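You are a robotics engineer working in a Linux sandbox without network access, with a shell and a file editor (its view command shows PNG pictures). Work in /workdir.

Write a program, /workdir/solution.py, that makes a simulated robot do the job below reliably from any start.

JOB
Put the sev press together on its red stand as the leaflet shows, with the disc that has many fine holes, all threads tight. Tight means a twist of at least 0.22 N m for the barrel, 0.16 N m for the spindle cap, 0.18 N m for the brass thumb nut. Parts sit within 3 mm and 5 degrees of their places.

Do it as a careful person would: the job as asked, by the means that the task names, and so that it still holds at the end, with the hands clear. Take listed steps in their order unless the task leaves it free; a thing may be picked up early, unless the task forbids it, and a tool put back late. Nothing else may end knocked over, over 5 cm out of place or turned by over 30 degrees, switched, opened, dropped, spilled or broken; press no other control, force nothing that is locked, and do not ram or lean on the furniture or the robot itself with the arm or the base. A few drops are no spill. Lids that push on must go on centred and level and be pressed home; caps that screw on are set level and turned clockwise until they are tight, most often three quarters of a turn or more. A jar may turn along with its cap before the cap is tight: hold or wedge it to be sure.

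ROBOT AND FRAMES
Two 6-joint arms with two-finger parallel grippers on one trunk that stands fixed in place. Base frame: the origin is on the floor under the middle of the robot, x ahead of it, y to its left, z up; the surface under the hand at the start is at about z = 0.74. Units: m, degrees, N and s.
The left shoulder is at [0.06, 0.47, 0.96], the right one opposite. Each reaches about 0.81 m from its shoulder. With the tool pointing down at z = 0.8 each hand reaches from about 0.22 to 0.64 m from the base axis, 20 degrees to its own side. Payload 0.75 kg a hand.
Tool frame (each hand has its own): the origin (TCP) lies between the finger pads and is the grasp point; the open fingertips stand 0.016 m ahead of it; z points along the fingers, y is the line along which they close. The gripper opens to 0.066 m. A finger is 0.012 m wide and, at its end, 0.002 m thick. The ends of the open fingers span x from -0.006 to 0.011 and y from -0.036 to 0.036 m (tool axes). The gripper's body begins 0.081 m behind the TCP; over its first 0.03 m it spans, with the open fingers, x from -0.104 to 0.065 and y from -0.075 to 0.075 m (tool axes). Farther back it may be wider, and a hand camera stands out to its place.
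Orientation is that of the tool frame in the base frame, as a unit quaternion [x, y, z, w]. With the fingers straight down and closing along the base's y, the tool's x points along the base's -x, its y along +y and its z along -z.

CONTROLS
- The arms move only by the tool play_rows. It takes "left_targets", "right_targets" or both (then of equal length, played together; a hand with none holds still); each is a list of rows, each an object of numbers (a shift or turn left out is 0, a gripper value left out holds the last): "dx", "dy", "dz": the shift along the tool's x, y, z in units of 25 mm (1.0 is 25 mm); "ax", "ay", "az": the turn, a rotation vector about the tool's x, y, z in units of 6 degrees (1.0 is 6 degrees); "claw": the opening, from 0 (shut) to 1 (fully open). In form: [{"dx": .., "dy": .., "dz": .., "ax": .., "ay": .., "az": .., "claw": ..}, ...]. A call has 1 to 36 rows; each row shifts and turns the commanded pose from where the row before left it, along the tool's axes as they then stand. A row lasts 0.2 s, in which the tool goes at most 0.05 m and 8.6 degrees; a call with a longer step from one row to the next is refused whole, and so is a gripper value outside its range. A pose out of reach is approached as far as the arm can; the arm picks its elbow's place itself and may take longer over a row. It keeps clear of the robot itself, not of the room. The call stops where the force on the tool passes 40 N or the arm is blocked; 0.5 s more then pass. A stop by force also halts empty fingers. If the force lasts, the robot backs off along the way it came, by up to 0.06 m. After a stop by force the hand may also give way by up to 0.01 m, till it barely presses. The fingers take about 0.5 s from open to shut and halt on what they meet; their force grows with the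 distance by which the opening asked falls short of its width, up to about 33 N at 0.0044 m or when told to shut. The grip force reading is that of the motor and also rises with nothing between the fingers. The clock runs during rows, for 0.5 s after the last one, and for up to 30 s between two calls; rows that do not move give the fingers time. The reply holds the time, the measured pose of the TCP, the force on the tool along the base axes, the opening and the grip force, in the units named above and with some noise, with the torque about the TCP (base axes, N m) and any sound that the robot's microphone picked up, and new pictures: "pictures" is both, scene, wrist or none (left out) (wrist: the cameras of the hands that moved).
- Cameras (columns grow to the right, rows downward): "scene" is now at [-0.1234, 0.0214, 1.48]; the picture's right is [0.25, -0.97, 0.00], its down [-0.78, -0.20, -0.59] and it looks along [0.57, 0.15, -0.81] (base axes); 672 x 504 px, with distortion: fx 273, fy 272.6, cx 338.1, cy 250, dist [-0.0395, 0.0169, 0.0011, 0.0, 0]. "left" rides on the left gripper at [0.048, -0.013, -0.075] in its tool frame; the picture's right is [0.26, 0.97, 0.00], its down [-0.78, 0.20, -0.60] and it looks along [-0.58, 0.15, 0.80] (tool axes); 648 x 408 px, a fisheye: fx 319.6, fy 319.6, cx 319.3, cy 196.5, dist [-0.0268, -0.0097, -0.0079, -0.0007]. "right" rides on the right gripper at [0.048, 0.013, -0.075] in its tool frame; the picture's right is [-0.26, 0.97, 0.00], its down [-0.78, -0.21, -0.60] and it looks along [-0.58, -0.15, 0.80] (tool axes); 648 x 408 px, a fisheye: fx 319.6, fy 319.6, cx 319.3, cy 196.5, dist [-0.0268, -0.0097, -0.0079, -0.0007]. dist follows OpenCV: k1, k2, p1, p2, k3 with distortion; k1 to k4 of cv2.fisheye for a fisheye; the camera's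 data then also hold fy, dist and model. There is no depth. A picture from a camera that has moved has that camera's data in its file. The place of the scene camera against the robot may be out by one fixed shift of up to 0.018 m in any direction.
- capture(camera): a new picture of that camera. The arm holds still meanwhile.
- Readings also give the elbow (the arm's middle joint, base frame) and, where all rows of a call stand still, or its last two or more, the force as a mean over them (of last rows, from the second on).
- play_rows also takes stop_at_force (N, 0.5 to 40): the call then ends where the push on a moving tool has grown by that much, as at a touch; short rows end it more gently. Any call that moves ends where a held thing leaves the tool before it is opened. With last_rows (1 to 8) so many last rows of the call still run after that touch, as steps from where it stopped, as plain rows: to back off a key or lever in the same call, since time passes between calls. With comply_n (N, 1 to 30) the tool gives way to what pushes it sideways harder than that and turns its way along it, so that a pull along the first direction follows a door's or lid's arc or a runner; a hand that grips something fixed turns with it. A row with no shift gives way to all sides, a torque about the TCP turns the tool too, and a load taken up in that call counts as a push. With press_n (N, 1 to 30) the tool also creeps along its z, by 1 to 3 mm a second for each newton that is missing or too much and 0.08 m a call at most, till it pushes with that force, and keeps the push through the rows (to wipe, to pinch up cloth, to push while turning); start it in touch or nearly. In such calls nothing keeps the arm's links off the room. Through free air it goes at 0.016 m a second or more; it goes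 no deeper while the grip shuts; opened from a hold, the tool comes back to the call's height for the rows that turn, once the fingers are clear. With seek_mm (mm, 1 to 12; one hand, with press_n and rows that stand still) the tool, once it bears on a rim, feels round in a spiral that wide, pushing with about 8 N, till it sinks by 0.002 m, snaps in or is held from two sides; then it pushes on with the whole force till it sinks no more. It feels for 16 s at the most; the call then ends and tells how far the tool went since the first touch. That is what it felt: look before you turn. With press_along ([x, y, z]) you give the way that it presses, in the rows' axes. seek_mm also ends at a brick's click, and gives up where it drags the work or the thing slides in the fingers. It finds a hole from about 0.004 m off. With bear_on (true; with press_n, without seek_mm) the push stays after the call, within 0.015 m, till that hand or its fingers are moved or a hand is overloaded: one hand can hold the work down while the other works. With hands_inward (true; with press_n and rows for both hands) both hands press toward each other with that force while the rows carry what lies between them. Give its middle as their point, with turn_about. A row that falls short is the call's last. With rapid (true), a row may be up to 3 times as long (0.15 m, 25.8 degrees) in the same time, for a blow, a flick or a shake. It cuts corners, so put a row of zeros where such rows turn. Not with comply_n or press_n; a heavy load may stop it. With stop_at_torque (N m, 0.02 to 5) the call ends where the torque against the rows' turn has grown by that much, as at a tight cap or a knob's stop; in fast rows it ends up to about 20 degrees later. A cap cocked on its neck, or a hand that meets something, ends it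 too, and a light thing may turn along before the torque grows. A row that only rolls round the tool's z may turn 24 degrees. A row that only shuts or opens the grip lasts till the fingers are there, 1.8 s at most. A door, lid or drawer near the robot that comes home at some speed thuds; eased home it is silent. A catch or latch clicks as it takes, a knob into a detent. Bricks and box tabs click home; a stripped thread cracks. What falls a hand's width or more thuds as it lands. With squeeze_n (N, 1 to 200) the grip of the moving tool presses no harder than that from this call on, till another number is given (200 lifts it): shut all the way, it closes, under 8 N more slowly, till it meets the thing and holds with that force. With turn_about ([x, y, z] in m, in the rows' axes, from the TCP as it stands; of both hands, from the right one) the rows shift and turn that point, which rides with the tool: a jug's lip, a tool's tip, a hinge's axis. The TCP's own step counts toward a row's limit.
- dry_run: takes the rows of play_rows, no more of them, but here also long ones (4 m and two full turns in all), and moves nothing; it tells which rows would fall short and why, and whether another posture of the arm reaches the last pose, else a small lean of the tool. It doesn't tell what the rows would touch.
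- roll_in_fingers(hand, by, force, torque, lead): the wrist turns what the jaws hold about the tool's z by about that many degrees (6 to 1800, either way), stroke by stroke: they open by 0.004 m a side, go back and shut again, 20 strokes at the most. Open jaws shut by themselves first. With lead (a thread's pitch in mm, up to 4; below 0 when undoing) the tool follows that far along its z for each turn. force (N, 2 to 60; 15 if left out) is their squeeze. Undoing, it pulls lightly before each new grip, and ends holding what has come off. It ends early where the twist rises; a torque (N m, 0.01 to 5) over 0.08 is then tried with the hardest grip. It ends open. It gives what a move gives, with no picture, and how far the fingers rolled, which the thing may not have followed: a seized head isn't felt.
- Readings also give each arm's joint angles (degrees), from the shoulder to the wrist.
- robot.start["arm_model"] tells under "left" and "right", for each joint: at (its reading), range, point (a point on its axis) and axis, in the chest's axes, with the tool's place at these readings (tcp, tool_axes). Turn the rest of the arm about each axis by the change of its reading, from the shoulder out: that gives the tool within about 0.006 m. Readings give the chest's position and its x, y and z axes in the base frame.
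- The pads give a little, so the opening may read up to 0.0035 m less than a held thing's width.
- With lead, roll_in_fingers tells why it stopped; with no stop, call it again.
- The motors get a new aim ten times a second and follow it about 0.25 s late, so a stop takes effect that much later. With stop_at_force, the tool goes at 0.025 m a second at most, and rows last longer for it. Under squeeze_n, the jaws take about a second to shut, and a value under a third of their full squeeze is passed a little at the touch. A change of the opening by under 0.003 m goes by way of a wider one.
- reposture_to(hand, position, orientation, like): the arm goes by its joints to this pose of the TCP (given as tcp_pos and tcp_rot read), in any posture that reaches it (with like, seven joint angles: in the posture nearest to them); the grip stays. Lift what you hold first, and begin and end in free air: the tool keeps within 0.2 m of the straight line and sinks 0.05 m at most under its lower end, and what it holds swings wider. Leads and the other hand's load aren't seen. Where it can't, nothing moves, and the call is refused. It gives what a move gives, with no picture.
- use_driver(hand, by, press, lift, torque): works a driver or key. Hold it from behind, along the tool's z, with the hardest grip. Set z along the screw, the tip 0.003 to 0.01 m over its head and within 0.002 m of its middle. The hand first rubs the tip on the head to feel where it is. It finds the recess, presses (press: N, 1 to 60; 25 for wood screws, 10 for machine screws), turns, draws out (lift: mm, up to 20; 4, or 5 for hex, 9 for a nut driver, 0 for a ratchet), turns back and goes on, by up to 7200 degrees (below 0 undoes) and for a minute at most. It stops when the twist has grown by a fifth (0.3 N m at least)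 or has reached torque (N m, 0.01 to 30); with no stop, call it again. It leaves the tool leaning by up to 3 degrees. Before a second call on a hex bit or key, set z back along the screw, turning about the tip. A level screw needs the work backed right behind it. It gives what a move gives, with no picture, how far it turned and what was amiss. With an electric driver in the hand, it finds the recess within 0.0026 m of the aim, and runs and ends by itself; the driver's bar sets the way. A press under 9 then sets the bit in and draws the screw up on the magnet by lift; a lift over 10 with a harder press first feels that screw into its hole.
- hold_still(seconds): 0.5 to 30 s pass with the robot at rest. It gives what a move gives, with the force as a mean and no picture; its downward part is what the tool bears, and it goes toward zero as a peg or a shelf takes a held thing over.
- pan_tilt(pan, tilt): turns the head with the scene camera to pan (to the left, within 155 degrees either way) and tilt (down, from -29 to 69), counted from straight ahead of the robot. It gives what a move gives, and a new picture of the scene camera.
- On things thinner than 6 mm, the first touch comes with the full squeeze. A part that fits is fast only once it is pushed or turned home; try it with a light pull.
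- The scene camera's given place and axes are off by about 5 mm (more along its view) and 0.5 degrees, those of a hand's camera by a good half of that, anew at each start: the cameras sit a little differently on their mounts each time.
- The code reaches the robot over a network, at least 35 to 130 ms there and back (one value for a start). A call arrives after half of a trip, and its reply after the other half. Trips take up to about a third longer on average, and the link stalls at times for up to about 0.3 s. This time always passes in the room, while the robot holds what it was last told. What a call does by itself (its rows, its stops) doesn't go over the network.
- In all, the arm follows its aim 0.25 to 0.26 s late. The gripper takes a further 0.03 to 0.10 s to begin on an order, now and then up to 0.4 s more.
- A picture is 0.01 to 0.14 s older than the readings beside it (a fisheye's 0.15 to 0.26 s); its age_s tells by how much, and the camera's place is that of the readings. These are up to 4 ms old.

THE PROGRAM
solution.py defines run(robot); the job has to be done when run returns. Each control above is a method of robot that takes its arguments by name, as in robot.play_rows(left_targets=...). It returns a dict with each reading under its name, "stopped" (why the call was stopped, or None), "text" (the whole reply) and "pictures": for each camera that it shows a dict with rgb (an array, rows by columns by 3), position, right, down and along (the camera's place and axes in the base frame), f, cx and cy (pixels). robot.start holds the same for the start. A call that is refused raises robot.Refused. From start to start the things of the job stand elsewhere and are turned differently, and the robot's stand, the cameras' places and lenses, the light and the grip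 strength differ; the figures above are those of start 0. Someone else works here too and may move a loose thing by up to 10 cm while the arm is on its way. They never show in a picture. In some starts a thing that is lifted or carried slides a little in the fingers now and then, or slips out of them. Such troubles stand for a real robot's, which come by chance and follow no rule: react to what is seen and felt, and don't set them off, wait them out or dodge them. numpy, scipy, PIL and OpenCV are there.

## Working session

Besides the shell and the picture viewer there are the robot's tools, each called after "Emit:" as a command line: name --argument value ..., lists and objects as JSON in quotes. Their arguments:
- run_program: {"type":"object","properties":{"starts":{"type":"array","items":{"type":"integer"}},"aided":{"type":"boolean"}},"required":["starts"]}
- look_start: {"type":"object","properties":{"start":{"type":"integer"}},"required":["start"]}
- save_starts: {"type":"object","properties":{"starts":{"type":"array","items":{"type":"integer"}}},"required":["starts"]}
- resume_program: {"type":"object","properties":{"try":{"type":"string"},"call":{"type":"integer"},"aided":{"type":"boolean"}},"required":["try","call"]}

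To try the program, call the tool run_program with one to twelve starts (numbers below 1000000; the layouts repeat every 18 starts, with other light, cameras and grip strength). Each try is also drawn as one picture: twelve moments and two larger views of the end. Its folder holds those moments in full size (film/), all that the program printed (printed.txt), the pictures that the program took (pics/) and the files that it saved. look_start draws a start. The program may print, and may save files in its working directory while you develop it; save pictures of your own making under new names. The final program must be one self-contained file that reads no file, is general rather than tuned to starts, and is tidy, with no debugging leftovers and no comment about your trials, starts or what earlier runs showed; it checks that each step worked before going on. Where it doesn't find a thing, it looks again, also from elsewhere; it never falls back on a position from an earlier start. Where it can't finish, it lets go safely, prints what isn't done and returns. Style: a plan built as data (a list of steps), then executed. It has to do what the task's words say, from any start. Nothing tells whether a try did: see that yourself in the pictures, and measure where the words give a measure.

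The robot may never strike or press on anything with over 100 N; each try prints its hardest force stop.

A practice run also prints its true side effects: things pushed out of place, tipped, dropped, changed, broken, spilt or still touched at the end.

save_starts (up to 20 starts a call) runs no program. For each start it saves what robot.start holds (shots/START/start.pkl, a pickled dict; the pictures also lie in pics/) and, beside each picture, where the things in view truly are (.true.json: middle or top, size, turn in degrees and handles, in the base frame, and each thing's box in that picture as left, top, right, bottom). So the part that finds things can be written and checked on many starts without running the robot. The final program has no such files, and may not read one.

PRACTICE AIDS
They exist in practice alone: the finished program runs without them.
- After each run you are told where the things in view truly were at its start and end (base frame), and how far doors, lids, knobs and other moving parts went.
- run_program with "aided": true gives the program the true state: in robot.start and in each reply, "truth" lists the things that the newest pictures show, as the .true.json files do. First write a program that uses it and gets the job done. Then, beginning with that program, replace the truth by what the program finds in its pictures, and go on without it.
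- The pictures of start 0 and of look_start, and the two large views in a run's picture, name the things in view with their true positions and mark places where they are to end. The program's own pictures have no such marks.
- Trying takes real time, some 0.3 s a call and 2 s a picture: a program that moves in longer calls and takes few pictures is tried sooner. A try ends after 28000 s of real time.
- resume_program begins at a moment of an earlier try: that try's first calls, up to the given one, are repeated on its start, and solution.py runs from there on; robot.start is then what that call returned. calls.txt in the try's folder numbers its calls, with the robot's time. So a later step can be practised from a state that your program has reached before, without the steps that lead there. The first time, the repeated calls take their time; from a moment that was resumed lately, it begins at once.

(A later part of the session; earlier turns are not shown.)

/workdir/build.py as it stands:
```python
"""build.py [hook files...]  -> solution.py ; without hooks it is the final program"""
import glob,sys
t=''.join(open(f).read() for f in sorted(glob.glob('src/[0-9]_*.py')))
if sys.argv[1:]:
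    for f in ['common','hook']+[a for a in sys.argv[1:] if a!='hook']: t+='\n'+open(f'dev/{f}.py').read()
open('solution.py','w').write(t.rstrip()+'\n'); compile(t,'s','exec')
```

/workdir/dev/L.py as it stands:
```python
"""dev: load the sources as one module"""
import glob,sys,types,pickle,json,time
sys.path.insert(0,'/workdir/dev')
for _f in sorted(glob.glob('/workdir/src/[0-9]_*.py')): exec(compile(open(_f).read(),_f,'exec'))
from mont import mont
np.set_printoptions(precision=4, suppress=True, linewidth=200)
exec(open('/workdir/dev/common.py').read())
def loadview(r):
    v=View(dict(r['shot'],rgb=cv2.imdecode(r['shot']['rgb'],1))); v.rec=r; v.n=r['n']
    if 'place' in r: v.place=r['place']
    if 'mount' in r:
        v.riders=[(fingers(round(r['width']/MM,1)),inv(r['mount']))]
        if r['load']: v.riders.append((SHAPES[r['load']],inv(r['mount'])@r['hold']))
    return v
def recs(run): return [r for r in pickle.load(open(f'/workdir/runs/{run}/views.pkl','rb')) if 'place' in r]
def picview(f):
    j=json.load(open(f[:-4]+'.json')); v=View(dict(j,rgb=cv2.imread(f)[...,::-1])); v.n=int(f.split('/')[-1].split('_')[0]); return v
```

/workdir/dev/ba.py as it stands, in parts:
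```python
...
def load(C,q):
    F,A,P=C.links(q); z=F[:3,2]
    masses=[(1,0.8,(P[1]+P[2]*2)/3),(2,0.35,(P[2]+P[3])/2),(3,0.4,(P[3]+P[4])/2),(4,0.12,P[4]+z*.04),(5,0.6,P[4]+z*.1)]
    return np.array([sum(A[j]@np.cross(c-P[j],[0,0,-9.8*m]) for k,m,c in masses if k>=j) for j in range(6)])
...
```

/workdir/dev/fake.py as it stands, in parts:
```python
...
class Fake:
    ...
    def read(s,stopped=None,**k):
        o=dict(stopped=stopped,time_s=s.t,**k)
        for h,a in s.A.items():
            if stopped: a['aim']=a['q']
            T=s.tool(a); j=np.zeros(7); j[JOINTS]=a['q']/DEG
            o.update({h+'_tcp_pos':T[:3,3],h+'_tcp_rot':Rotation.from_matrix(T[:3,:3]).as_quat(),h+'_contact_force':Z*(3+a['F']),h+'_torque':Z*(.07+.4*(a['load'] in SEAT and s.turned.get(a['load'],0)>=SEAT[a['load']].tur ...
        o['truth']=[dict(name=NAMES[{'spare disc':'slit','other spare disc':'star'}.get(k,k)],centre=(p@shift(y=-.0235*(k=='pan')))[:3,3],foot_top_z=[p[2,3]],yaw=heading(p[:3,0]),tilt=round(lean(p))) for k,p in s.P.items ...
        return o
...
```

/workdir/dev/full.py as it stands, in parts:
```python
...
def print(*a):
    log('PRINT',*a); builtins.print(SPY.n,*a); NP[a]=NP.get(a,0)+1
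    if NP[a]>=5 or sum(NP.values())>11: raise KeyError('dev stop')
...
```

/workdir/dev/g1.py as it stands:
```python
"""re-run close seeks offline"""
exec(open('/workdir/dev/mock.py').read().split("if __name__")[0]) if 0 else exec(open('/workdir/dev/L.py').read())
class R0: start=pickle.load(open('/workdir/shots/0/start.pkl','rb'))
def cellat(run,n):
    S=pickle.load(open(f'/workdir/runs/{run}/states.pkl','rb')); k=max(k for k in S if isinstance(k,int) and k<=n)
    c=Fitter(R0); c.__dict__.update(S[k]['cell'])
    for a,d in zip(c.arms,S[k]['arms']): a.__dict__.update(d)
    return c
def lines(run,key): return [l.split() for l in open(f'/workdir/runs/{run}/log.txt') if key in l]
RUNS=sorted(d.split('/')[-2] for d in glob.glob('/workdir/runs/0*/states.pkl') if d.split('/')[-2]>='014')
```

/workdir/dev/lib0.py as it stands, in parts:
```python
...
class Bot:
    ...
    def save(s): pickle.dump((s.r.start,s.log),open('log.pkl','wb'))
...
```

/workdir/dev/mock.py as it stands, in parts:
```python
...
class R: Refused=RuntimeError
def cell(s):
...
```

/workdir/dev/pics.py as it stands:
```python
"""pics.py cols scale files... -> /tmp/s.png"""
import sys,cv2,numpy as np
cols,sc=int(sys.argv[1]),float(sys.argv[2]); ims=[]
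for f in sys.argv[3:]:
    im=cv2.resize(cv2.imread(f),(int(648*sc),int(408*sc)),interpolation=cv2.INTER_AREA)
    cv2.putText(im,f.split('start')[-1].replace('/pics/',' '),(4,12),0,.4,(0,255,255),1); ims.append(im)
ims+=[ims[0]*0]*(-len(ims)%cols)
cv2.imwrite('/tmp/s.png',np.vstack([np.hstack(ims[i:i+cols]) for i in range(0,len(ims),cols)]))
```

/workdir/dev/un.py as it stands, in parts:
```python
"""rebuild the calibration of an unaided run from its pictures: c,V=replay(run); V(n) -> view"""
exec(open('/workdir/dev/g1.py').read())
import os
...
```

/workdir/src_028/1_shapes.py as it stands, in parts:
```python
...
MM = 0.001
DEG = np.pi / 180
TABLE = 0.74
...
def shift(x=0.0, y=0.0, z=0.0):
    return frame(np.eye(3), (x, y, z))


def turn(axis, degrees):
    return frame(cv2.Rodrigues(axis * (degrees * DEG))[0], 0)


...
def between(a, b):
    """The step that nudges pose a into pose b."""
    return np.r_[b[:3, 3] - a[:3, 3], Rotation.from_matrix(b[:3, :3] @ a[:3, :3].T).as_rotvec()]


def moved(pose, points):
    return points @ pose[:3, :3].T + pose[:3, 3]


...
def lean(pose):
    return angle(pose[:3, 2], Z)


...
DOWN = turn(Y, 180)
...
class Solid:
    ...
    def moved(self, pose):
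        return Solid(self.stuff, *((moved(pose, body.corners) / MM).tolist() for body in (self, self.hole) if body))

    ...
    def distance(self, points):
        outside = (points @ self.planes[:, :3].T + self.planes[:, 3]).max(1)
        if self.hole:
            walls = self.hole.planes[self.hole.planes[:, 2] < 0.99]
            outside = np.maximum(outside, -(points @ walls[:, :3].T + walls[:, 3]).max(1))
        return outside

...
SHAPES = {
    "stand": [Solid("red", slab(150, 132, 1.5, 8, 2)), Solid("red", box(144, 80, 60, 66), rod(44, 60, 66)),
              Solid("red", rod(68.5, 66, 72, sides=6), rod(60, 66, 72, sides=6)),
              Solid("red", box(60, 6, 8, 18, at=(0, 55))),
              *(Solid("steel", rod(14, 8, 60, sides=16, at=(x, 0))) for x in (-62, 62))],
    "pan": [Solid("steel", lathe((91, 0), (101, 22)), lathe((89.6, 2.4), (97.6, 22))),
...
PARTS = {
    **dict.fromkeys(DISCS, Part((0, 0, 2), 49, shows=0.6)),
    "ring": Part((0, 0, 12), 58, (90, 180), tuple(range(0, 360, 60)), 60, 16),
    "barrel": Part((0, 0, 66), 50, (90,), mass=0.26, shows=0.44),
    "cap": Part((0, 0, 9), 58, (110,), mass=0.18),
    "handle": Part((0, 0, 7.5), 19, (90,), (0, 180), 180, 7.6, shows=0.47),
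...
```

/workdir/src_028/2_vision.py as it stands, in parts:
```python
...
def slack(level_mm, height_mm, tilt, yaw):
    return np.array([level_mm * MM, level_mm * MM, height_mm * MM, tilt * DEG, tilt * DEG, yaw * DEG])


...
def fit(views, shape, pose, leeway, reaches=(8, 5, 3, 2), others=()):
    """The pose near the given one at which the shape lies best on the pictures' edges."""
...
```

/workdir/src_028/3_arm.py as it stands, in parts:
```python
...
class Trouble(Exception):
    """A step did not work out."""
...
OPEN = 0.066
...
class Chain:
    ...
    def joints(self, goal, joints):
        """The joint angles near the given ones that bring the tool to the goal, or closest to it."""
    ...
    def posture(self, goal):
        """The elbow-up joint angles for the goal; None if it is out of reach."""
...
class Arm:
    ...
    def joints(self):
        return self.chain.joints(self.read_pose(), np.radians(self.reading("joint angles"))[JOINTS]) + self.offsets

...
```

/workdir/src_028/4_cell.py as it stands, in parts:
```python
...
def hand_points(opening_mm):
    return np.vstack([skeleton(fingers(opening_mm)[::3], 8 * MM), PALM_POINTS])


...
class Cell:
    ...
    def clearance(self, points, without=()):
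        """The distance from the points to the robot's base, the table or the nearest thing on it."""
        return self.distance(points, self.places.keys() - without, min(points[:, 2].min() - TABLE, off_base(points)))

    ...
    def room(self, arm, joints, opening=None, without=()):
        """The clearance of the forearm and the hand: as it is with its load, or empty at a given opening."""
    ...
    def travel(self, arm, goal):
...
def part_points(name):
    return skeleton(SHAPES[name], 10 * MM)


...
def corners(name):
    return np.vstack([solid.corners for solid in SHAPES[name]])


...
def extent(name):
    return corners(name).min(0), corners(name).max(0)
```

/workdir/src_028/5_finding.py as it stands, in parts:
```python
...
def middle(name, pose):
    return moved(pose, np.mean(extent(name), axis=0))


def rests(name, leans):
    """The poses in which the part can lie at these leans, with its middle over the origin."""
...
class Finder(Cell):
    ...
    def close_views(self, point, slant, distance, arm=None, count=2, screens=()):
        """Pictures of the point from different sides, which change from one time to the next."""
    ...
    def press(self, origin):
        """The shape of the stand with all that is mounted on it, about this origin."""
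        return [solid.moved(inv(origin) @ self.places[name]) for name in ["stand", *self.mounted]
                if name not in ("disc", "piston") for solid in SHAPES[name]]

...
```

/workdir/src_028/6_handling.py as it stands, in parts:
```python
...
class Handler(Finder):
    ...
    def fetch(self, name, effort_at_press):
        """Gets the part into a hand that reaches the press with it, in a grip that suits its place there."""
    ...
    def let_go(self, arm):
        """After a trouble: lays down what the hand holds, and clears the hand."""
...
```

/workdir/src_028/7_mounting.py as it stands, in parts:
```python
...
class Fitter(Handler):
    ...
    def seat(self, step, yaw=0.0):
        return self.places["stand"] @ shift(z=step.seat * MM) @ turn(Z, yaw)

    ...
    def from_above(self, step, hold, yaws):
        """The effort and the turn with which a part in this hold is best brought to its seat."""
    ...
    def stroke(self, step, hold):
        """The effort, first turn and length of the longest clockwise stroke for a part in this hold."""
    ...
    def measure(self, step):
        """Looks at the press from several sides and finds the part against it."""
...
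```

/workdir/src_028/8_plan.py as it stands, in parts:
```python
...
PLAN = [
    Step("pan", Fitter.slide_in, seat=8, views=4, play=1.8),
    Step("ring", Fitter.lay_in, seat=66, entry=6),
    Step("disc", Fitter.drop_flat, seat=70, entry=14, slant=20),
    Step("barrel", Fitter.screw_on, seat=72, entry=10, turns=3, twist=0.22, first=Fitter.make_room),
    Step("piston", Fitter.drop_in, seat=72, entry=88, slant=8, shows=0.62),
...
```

View /tmp/s.png

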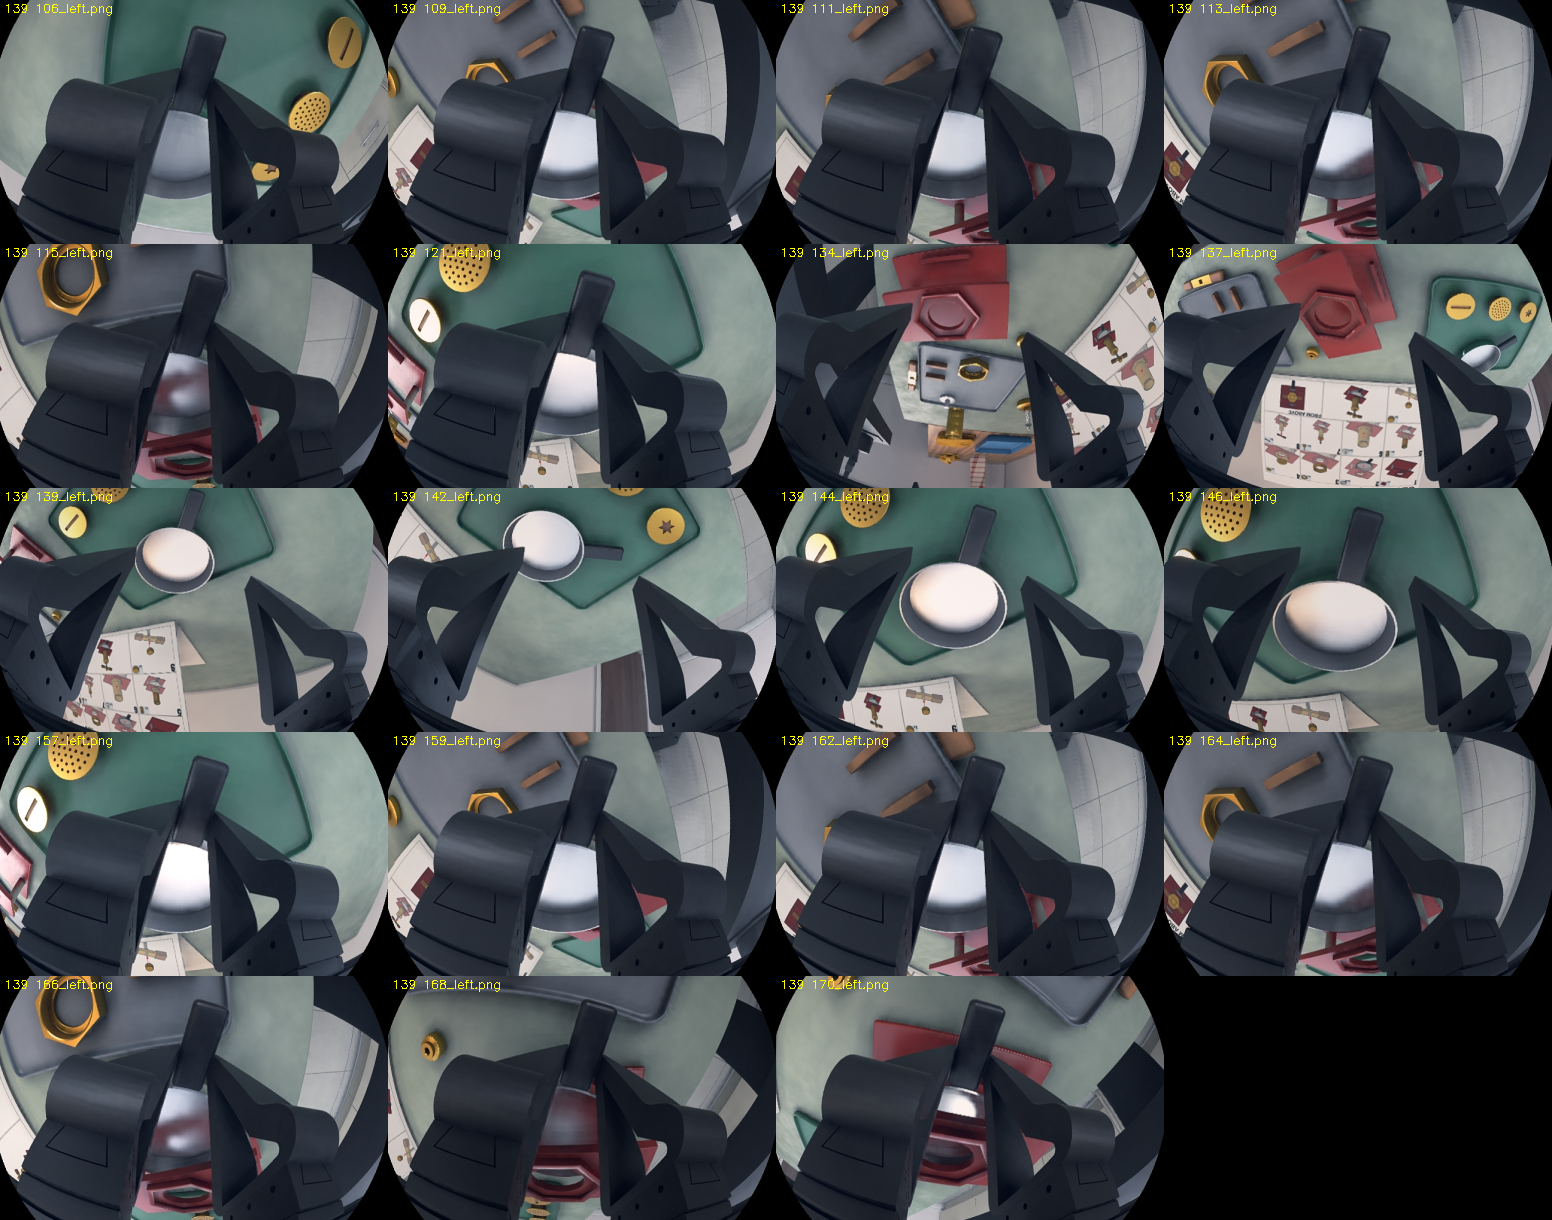

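```bash
cd /workdir && ls runs/030_start139/pics | grep png | sed 's/.png//' | sort -n | tr '\n' ' ' | sed 's/_left//g; s/_right/r/g' | cut -c560-1620; F=$(ls runs/030_start139/pics/*t.png | awk -F/ '{split($4,a,"_"); if(a[1]>=790) print a[1], $0}' | sort -n | cut -d' ' -f2 | awk 'NR%3==0' | head -24); python3 dev/pics.py 4 0.55 $F
```

```text
0 621 632 663 677 680 682 684 687r 689r 691r 693r 713r 716r 727 729 731 733 746 748 750 789 791 793 795 799 801 804 806 810 812 814 816 820 822 824 826 831 833 835 837 841 843 845 847 851 853 855 858 860 862 875 877 888 890 892 894 906 909 920 922 924 926 936 938 940 964 977 989 1004 1015 1027 1041 1043 1045 1047 1049 1051 1056 1081 1093 1095 1097 1099 1101 1103 1105 1107 
```

View /tmp/s.png

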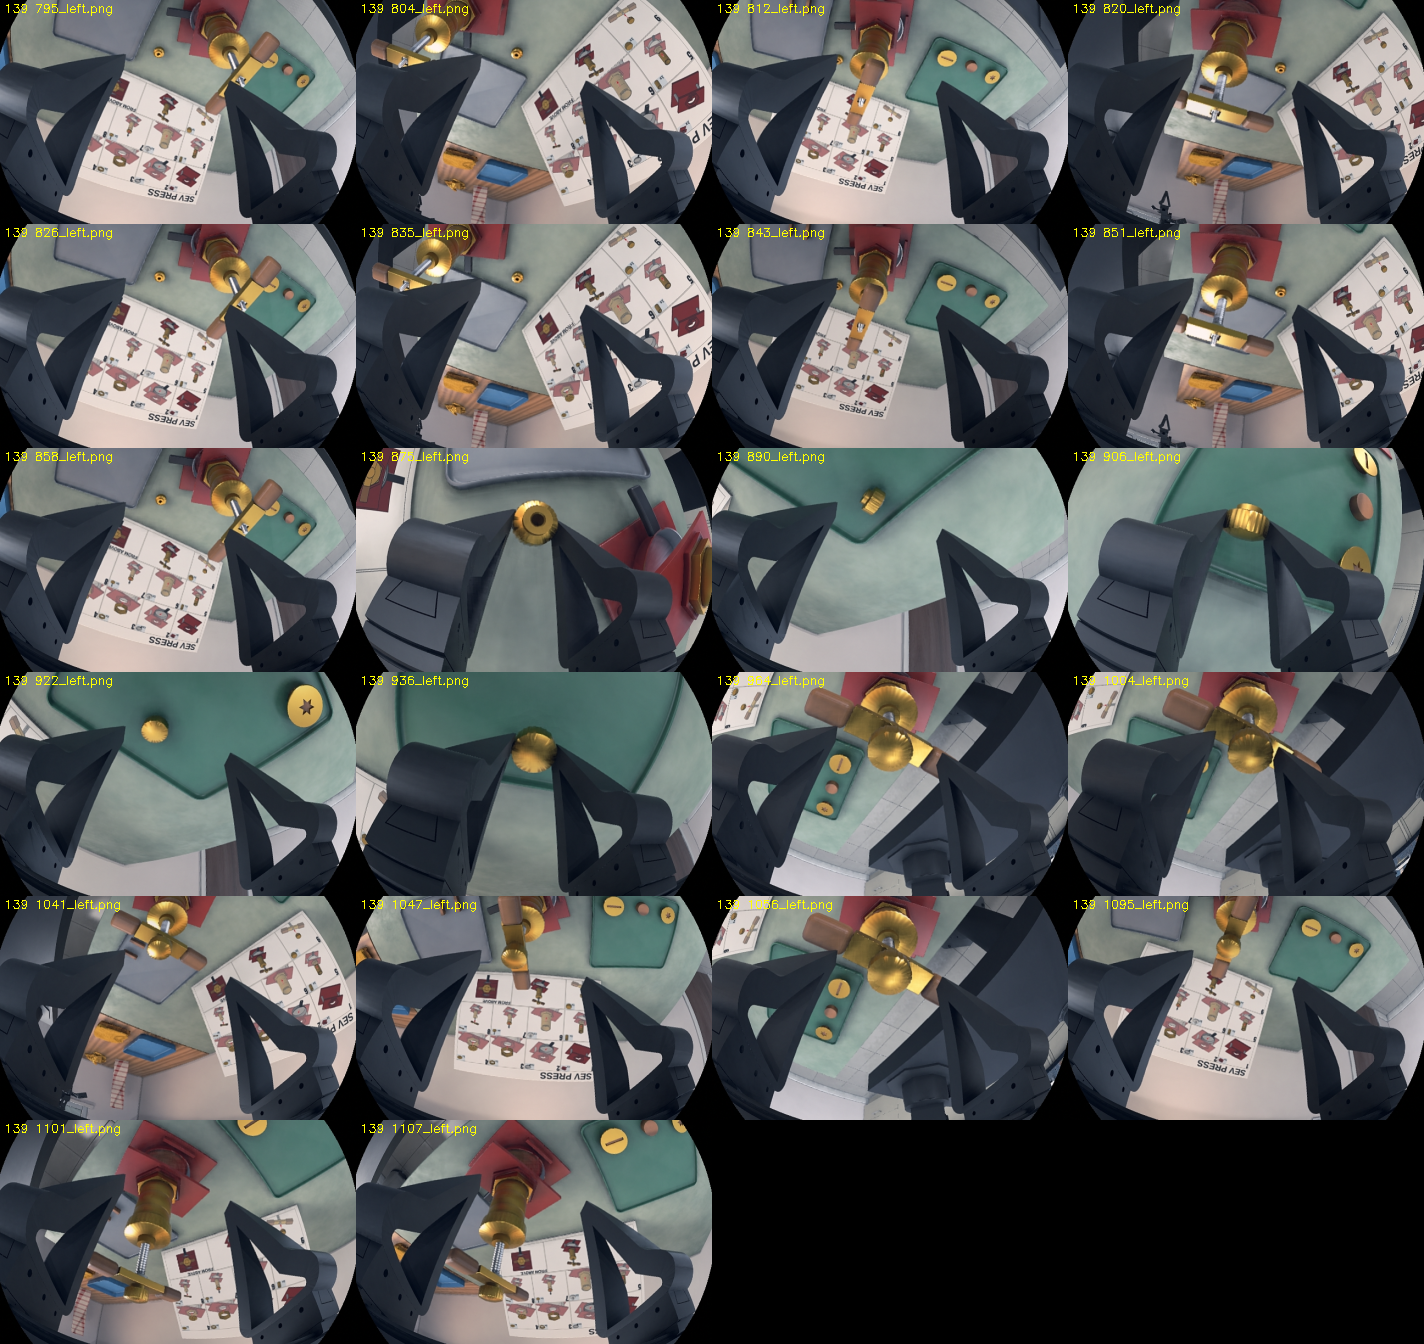

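```bash
cd /workdir && cat dev/mock.py; echo ------; cat dev/moves.py | head -50; echo -----; cat dev/from.py; cat dev/mkfrom.sh
```

```text
"""offline planning check with true layouts"""
exec(open('/workdir/dev/L.py').read())
import os
class R: Refused=RuntimeError
def cell(s):
    r=R(); r.start=pickle.load(open(f'/workdir/shots/{s}/start.pkl','rb')); c=Fitter(r); T=[]
    for f in glob.glob(f'/workdir/shots/{s}/pics/*.true.json'):
        t=json.load(open(f)); T+=t if isinstance(t,list) else t['things']
    for run in glob.glob(f'/workdir/runs/011_start{s+18}'): T+=recs(run.split('/')[-1])[-3]['truth']
    for k in SHAPES.keys()-{'tower'}:
        j={'spare disc':'slit','other spare disc':'star'}.get(k,k); p=tpose(T,j)
        if p is not None:
            t=[t for t in T if t['name']==NAMES[j]][0]
            if t['tilt']>45: p=p@next(rests(k,[180 if t['tilt']>150 else 90]))
            elif t['tilt']: p[2,3]=t['centre'][2]-.007
            c.places[k]=p
    return c
if __name__=='__main__':
  for s in map(int,sys.argv[1:]):
    c=cell(s); out=[]; t0=time.process_time()
    def pick(g): out.append(f'{g.arm.side[0].upper()}{g.kind[0]}/{g.effort:.1f}'); g.arm.load,g.arm.hold=g.name,g.hold; c.places.pop(g.name)
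    def lay(a,goal): c.places[a.load]=goal if not 1<lean(goal)<80 else shift(*middle(a.load,goal)[:2],c.floors(goal[None,:3,3])[0])@turn(Z,heading(goal[:3,0])); out.append('>(%.2f,%.2f,l%.0f)'%(*goal[:2,3],lean(goal))); a.load=None
    c.pick=pick; c.lay_down=lay; c.locate=lambda n:None
    for st in PLAN[:8]:
        if st.first:
            out.append('| ROOM'); t1=time.process_time()
            try: st.first(c)
            except Trouble as e: out.append('FAIL '+str(e))
            out.append('%.0fs'%(time.process_time()-t1))
            if os.environ.get('ROOM'): break
        out.append('| '+st.part)
        f={'pan':lambda h:c.way_in(st,h),'ring':lambda h:c.from_above(st,h,range(0,360,60)),'handle':lambda h:c.from_above(st,h,range(0,360,90))}.get(st.part,(lambda h:c.stroke(st,h)) if st.twist else (lambda h:c.from_above(st,h,range(0,360,20))))
        try:
            c.fetch(st.part,lambda h:f(h)[0]); r=f(c.worker.hold); out.append('=%.1f'%r[0]+(' %.0f'%r[2] if st.twist else ' w%.0f,%.0f'%(r[1][0][0,3]*1e3,heading(r[1][0][:3,0])) if st.part=='pan' else ''))
        except Trouble as e: out.append('FAIL '+str(e))
        c.worker.load=None; c.places[st.part]=c.seat(st); c.mounted.append(st.part)
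    print(s,'%.0fs'%(time.process_time()-t0),'' if 'leaflet' in c.places else 'noleaf',' '.join(out).replace('0.','.'),flush=True)
------
"""when did things that should stay put move?"""
import pickle,sys,numpy as np
for run in sys.argv[1:]:
    last={}
    for n,k,a,o in pickle.load(open(f'/workdir/runs/{run}/calls.pkl','rb')):
        for t in o.get('truth') or []:
            if any(w in t['name'] for w in ('leaflet','tray','stand','slit','star')):
                p=np.r_[t['centre'][:2],t['yaw']/1000]; q,m=last.get(t['name'],(p,0))
                if np.abs(p-q).max()>.0025: print(run,t['name'],m,n,((p-q)*1000).round(),[h[0] for h in a],o['left_tcp_pos'],o['right_tcp_pos'])
                last[t['name']]=p,n
-----
def _run(robot):
    c=restore(robot,'021_start71','cap',Fitter)
    for step in PLAN[6:10]: c.carry_out(step)
#!/bin/bash
# mkfrom.sh RUN TAG first last : hook that restores the state and runs PLAN[first:last]
cat > /workdir/dev/from.py <<F
def _run(robot):
    c=restore(robot,'$1',$2,Fitter)
    for step in PLAN[$3:$4]: c.carry_out(step)
F
cd /workdir; python3 build.py full from
```

```bash
cd /workdir && export OPENBLAS_NUM_THREADS=1; cat > dev/drops.py <<'EOF'
"""drops.py seed count [radius]: parts dropped near the press, recovered by a perfect kinematic robot; reports knocks and dead ends"""
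exec(open('/workdir/dev/mock.py').read().split("if __name__")[0])
import traceback
def rig(c,out):
    true={}
    def knock(a,j,w,what):
        pose=a.chain.pose(j); pts=moved(pose,hand_points(round(w/MM)))
        for lab,p in [('hand',pts)]+([('load',moved(pose@a.hold,part_points(a.load)))] if a.load else []):
            for n in c.places:
                if (n!=c.target or what not in('take','shut_on','release','withdraw')) and (lab=='hand' or 'tray' not in n):
                    d=c.distance(p,[n],.01)
                    if d<-1.5*MM: c.knocks[f'{what}:{lab}-{n}']=min(round(d/MM),c.knocks.get(f'{what}:{lab}-{n}',0))
    def caller():
        return [f.name for f in traceback.extract_stack() if f.name in ('hover','pick','take','shut_on','release','withdraw','lay_down','view_from','let_go','park','finish')][-1]
    for a in c.arms:
        a.j=a.chain.posture(shift(0.33,0.56*a.sign,1.0)@DOWN); a.w=OPEN
        a.joints=lambda a=a:a.j; a.reading=lambda n,a=a:a.w; a.look=lambda:True
        a.push=lambda a=a: 30*bool(a.load and c.clearance(moved(a.pose()@a.hold,corners(a.load)))<-.3*MM)
        def follow(path,rest=0,a=a,**k):
            what=caller()
            for j in path:
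                n=int(np.abs(j-a.j).max()/DEG/.7)+1 if min(c.room(a,j),c.room(a,a.j))<.03 else 1
                for q in np.linspace(a.j,j,n+1)[1:]: knock(a,q,a.w,what)
                a.j=j
        a.follow=follow; a.creep=lambda g,a=a,**k:a.follow([a.chain.joints(g,a.j)])
        def grip(o,a=a):
            o=min(o,OPEN)
            if o==0:
                ys=np.arange(-a.w/2,a.w/2,.25*MM); P=np.array([(x*MM,y,z*MM) for x in(0,4,8) for z in (15,12,9) for y in ys])
                L=moved(inv(c.places[c.target])@a.pose(),P); ins=np.min([s.distance(L) for s in SHAPES[c.target]],0)<0
                o=np.ptp(P[ins,1])-MM if ins.any() else 0
            for w in np.linspace(a.w,o,8): knock(a,a.j,w,caller())
            a.w=o
        a.grip=grip
    c.confirm=lambda n,v:0; c.check_load=lambda a:0
    def locate(name):
        spot=middle(name,c.places[name]); screens=[o for o in ["stand",*c.mounted] if c.distance(spot[None],[o],1)>0.02]
        v=c.close_views(spot,30,0.15+norm(extent(name)[1]-extent(name)[0])/2,screens=screens)
        if len(v)<2: out.append(f'VIEWS{len(v)}')
    c.locate=locate
    pick=c.pick
    def p(g): out.append(f'{g.arm.side[0].upper()}{g.kind[0]}/{g.effort:.1f}'); pick(g)
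    c.pick=p
    lay=c.lay_down
    def l(a,goal):
        n=a.load; out.append('>l%.0f'%lean(goal)); lay(a,goal)
    c.lay_down=l
def case(seed,radius=.15):
    rg=np.random.default_rng(seed); s=int(rg.integers(18)); k=int(rg.choice([1,2,3,4,5,6,6,7,7])); c=cell(s); st=PLAN[k]; name=st.part; out=[]
    for p in PLAN[:k]: c.places[p.part]=c.seat(p,0 if p.part=='pan' else rg.uniform(0,360)); c.mounted.append(p.part)
    c.places.pop(name,None); R=list(rests(name,[rg.choice([0,*PARTS[name].falls])])); R=R[:1] if name=='disc' else R
    while 1:
        xy=c.places['stand'][:2,3]+radius*rg.uniform(.3,1)*turn(Z,rg.uniform(0,360))[:2,0]
        pose=shift(*xy,TABLE)@turn(Z,rg.uniform(0,360))@R[0]; pts=moved(pose,part_points(name))
        for z in (0,4,8):
            P=shift(z=z*MM)@pose
            if c.clearance(moved(P,part_points(name))+.5*MM*Z)>0: break
        else: continue
        m=middle(name,P)
        if z==0 or c.clearance(np.r_[m[:2],TABLE+(z-1)*MM][None])<0:
            if norm(m[:2]-c.places['stand'][:2,3])>.055: break
    c.places[name]=P; c.target=name; c.knocks={}; rig(c,out); t0=time.process_time()
    rel=moved(inv(c.places['stand']),m)
    f={'ring':lambda h:c.from_above(st,h,range(0,360,60)),'handle':lambda h:c.from_above(st,h,range(0,360,90))}.get(name,(lambda h:c.stroke(st,h)) if st.twist else (lambda h:c.from_above(st,h,range(0,360,20))))
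    memo={}
    def g(h): return memo.setdefault(h.tobytes(),None) or memo.__setitem__(h.tobytes(),f(h)) or memo[h.tobytes()]
    def finish():
        a=c.fetch(name,lambda h:g(h)[0]); e,yaw=f(a.hold)[:2]
        if e==np.inf: raise Trouble('sits badly')
        c.travel(a,shift(z=(st.entry+25)*MM)@c.seat(st,yaw)@inv(a.hold))
    res='DEAD'; last=[]
    for attempt in range(5):
        try:
            for a in c.arms if attempt else []: c.let_go(a)
            finish(); res='ok'; break
        except Trouble as t:
            out.append(f'[{str(t)[4:40]}]')
            if 'no hand' in str(t) and attempt: break
    print(seed,res,f'L{s} {name} l{lean(P):.0f} ({rel[0]/MM:.0f},{rel[1]/MM:.0f},z{z}) {time.process_time()-t0:.0f}s',' '.join(out),'KNOCK '+str(c.knocks) if c.knocks else '',flush=True)
    return c
if __name__=='__main__':
    for seed in eval(sys.argv[1]):
        try: case(seed)
        except Exception: print(seed,'CRASH',traceback.format_exc()[-600:])
EOF
(timeout 400 python3 dev/drops.py "range(0,60,2)" > /tmp/d0.txt 2>&1 &) ; timeout 400 python3 dev/drops.py "range(1,60,2)" > /tmp/d1.txt 2>&1; sleep 2; sort -n /tmp/d0.txt /tmp/d1.txt | cut -c1-260
```

```text
0 ok L15 handle l90 (103,-80,z0) 3s L10/1.6 >l50 L0/0.0 
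1 ok L8 cap l110 (-27,-129,z0) 7s L40/1.5 >l15 L0/0.0 
2 ok L15 barrel l0 (100,27,z0) 3s L0/0.0 
3 ok L14 ring l0 (118,52,z0) 1s L-10/0.1 KNOCK {'pick:load-nut': -5}
4 ok L13 nut l90 (-136,3,z0) 6s L0/1.2 >l50 L0/0.0 
5 ok L12 nut l0 (-24,-65,z8) 9s L-46/3.5 >l0 L-20/0.3 
6 ok L8 cap l0 (-79,100,z0) 2s L0/1.1 
7 ok L17 handle l90 (-127,-34,z0) 5s L10/1.8 >l50 L0/0.0 
8 ok L12 barrel l90 (-56,63,z8) 9s L20/0.3 >l0 L0/0.0 KNOCK {'pick:load-stand': -2, 'lay_down:load-stand': -2}
9 ok L7 nut l90 (147,19,z4) 12s L-10/0.5 >l50 L0/0.0 
10 ok L13 nut l43 (100,-86,z0) 7s L0/0.6 >l0 L0/0.0 
11 DEAD L2 disc l0 (-23,106,z0) 5s [disc lies where no hand can move it ] [disc lies where no hand can move it ] 
12 ok L11 barrel l0 (-82,-4,z0) 2s L-20/0.4 KNOCK {'pick:load-stand': -3, 'finish:load-stand': -3}
13 ok L16 nut l180 (-58,128,z0) 24s L40/1.5 >l90 L40/0.8 >l0 L0/0.0 
14 ok L2 nut l0 (44,-83,z0) 2s L-30/1.3 
15 ok L16 handle l90 (56,114,z0) 7s L0/1.3 >l50 L0/0.0 
16 ok L9 handle l0 (-128,-42,z0) 1s L-10/0.4 
17 ok L13 nut l90 (120,-24,z0) 6s L10/0.3 >l30 L0/0.0 
18 ok L16 piston l180 (103,-15,z0) 25s L40/0.8 >l90 L30/0.5 >l0 L0/0.0 
19 ok L10 piston l121 (-116,-31,z0) 8s L10/1.7 >l121 L10/0.4 >l50 L0/0.0 
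20 ok L16 barrel l0 (-73,49,z0) 3s L0/0.0 KNOCK {'pick:load-stand': -2}
21 ok L5 nut l180 (130,-65,z4) 31s R40/0.9 >l90 L40/0.9 >l0 L0/0.0 
22 ok L13 piston l0 (-133,19,z0) 3s L-10/0.9 
23 ok L0 handle l0 (64,-61,z8) 5s L30/0.8 >l0 L0/0.1 
24 ok L6 barrel l0 (82,-64,z0) 3s L0/0.0 KNOCK {'pick:load-stand': -3}
25 ok L9 disc l0 (103,8,z0) 8s L0/1.9 >l0 L0/0.7 
26 ok L15 cap l0 (104,42,z0) 10s L40/0.8 >l0 L0/0.0 
27 ok L0 handle l90 (-68,-84,z0) 9s L0/0.2 [fingers missed the handle] L0/0.6 >l50 L0/0.0 
28 ok L11 nut l43 (93,39,z0) 11s R-20/2.8 >l43 R0/0.0 >l0 L-30/0.4 
29 ok L16 ring l90 (-44,101,z0) 5s L0/0.0 >l30 L0/0.0 
30 ok L1 barrel l90 (124,29,z0) 5s R10/0.8 >l30 L-30/0.7 
31 ok L9 nut l180 (52,-138,z4) 18s L-46/2.0 >l90 L40/0.8 >l0 L0/0.0 
32 ok L15 disc l0 (93,-114,z0) 2s L0/0.9 
33 DEAD L15 piston l121 (-55,36,z8) 2s [piston lies where no hand can move i] [piston lies where no hand can move i] 
34 ok L1 ring l0 (121,40,z0) 6s L-10/1.9 >l0 L0/0.0 
35 ok L1 piston l0 (116,58,z0) 2s L-20/1.1 
36 ok L6 disc l0 (-19,-138,z0) 3s L-10/0.9 
37 DEAD L2 handle l90 (1,87,z0) 8s L46/3.1 [fingers missed the handle] L40/6.0 [fingers missed the handle] L46/9.0 [fingers missed the handle] L40/11.9 [fingers missed the handle] L46/14.9 [fingers missed the handle] KNOCK {'pick:hand-stand': -3, 'hover:hand-s
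38 ok L4 cap l0 (-133,-2,z0) 2s L-20/0.2 
39 ok L17 cap l0 (-115,-7,z0) 8s L10/2.0 >l0 L0/0.0 
40 DEAD L10 handle l90 (51,-37,z8) 12s L30/3.2 [fingers missed the handle] L-40/5.1 [fingers missed the handle] L30/7.2 [fingers missed the handle] L-40/9.1 [fingers missed the handle] L30/11.2 [fingers missed the handle] KNOCK {'pick:hand-stand': -2}
41 ok L11 nut l180 (65,-48,z8) 15s R40/0.9 >l90 R40/0.8 >l0 L-30/0.4 
42 ok L1 handle l90 (-38,122,z0) 4s L20/0.6 >l50 L-10/0.0 
43 DEAD L9 handle l90 (-116,87,z0) 23s L-20/2.6 [fingers missed the handle] R-10/0.6 [fingers missed the handle] L20/2.9 [fingers missed the handle] R0/2.2 [fingers missed the handle] L-20/6.7 [fingers missed the handle] KNOCK {'pick:hand-stand': -2, 'take:han
44 ok L12 disc l0 (-119,64,z0) 2s L-10/1.0 
45 DEAD L16 handle l90 (-5,-107,z0) 16s L20/1.0 [fingers missed the handle] L-20/3.7 [fingers missed the handle] L20/5.1 [fingers missed the handle] L20/7.9 [fingers missed the handle] L-20/8.8 [fingers missed the handle] 
46 ok L9 nut l180 (-3,99,z0) 17s R40/1.0 >l90 R-30/0.8 >l15 L-10/0.9 
47 ok L1 handle l90 (-20,101,z0) 3s L20/1.6 >l50 L-10/0.1 
48 ok L2 piston l180 (77,-112,z0) 13s R40/0.9 >l90 L30/1.4 >l0 L-20/0.2 
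49 ok L0 piston l180 (-62,-77,z0) 15s L40/0.8 >l90 L30/0.5 >l0 L0/0.0 
50 ok L14 nut l180 (-0,-87,z0) 11s L-46/1.4 >l90 L10/2.0 >l30 L0/0.0 KNOCK {'pick:load-pan': -2}
51 ok L6 nut l43 (36,-82,z0) 6s L40/2.9 >l0 L0/0.0 KNOCK {'pick:hand-stand': -2, 'take:hand-stand': -2}
52 ok L17 handle l90 (28,136,z0) 3s L0/1.5 >l50 L0/0.0 
53 ok L13 ring l180 (116,24,z0) 8s L30/0.5 >l90 L0/0.0 >l30 L0/0.0 KNOCK {'withdraw:hand-stand': -2}
54 ok L5 barrel l90 (104,-48,z4) 10s L-30/0.6 >l0 L0/0.0 KNOCK {'pick:load-stand': -2, 'lay_down:load-stand': -2}
55 ok L17 nut l0 (25,-105,z0) 8s L40/1.4 >l0 L0/0.0 
56 ok L6 handle l0 (71,-43,z8) 5s L20/0.6 >l0 L-10/0.1 KNOCK {'lay_down:load-stand': -2}
57 ok L1 handle l0 (-97,65,z4) 4s L0/0.2 >l0 L-10/0.1 
58 ok L9 barrel l90 (-111,92,z0) 14s R-40/1.0 >l50 L-46/1.3 >l0 L0/0.0 
59 DEAD L14 handle l90 (-59,-39,z8) 10s L30/1.1 [fingers missed the handle] L-40/3.0 [fingers missed the handle] L30/5.1 [fingers missed the handle] L-40/7.0 [fingers missed the handle] L30/9.1 [fingers missed the handle] 
```

```bash
cd /workdir && export OPENBLAS_NUM_THREADS=1; cat > /tmp/p3.py <<'EOF'
exec(open('/workdir/dev/g1.py').read())
import re
rows=[]
for run in [r for r in RUNS if r>='020'][int(sys.argv[1])::2]:
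    L=[l for l in lines(run,'MEASURE pan')]
    if not L: continue
    try: RR=recs(run)
    except Exception: continue
    for l in L:
        n=int(l[0]); t=np.array([float(x) for x in re.findall(r'-?[\d.]+',' '.join(l[l.index('true'):]))])
        if len(t)<4 or norm(t[:2])>6: continue
        late=n>500; k=3 if late else 4
        vs=[loadview(r) for r in [r for r in RR if r['n']<=n][-k:]]
        try: c=cellat(run,n+(0 if late else 70))
        except Exception: continue
        c.mounted=[s.part for s in PLAN[1:8]] if late else []
        step=PLAN[0]; c.places['pan']=c.seat(step); c.close_views=lambda *a,**k:vs
        try: f=c.measure(step)
        except Exception as e: continue
        seat=c.seat(step); others=[(c.press(seat),seat)]; r=[late,*t[:2],t[3]]
        for pose in [f.pose]+[fit(vs,SHAPES['pan'],seat@shift(z=z*MM),slack(5,.02,.02,15),others=others) for z in (0,.5,1)]:
            e=between(np.eye(4),inv(seat)@pose); r+=[*e[:3]/MM,e[5]/DEG]
        rows.append(r)
np.save(f'/tmp/p3_{sys.argv[1]}.npy',rows)
EOF
(python3 /tmp/p3.py 0 &) ; time python3 /tmp/p3.py 1; sleep 8; python3 -c "
import numpy as np
np.set_printoptions(precision=2,suppress=True,linewidth=200)
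R=np.vstack([np.load(f'/tmp/p3_{i}.npy') for i in (0,1)])
for late in (0,1):
    A=R[R[:,0]==late]; print(late,len(A),'true mean',A[:,1:4].mean(0),'sd',A[:,1:4].std(0),'max',np.sort(np.hypot(A[:,1],A[:,2]))[-8:])
    for k in range(4):
        E=A[:,[4+4*k,5+4*k,7+4*k]]-A[:,1:4]; print('  ',k,E.mean(0),E.std(0),np.abs(E).max(0),'z',A[:,6+4*k].mean().round(2))
"
```

```text
0 54 true mean [ 0.33 -0.76  0.04] sd [0.78 1.22 0.61] max [2.11 2.11 2.16 2.5  2.5  2.55 4.18 4.18]
   0 [-0.36  0.49  0.12] [0.87 0.49 0.75] [2.38 1.46 1.81] z 0.1
   1 [ 0.09  0.53 -0.09] [0.84 0.58 0.79] [2.18 2.32 2.15] z 0.0
   2 [-0.04  0.45 -0.07] [0.65 0.5  0.75] [1.78 1.94 2.02] z 0.5
   3 [-0.11  0.4  -0.07] [0.61 0.45 0.73] [1.93 1.45 1.79] z 1.0
1 62 true mean [ 0.05 -0.61  0.06] sd [0.86 0.86 0.62] max [1.92 1.92 2.06 2.06 2.2  2.2  2.62 2.62]
   0 [0.04 0.56 0.27] [0.82 0.46 0.7 ] [2.18 1.37 2.  ] z -0.31
   1 [0.06 0.56 0.29] [0.79 0.42 0.67] [2.16 1.33 2.  ] z -0.0
   2 [0.06 0.46 0.25] [0.8  0.44 0.67] [2.34 1.54 1.85] z 0.5
   3 [0.04 0.38 0.21] [0.82 0.46 0.66] [2.55 1.68 1.96] z 1.0
real	8m42.585s
user	8m30.659s
sys	0m7.873s
```

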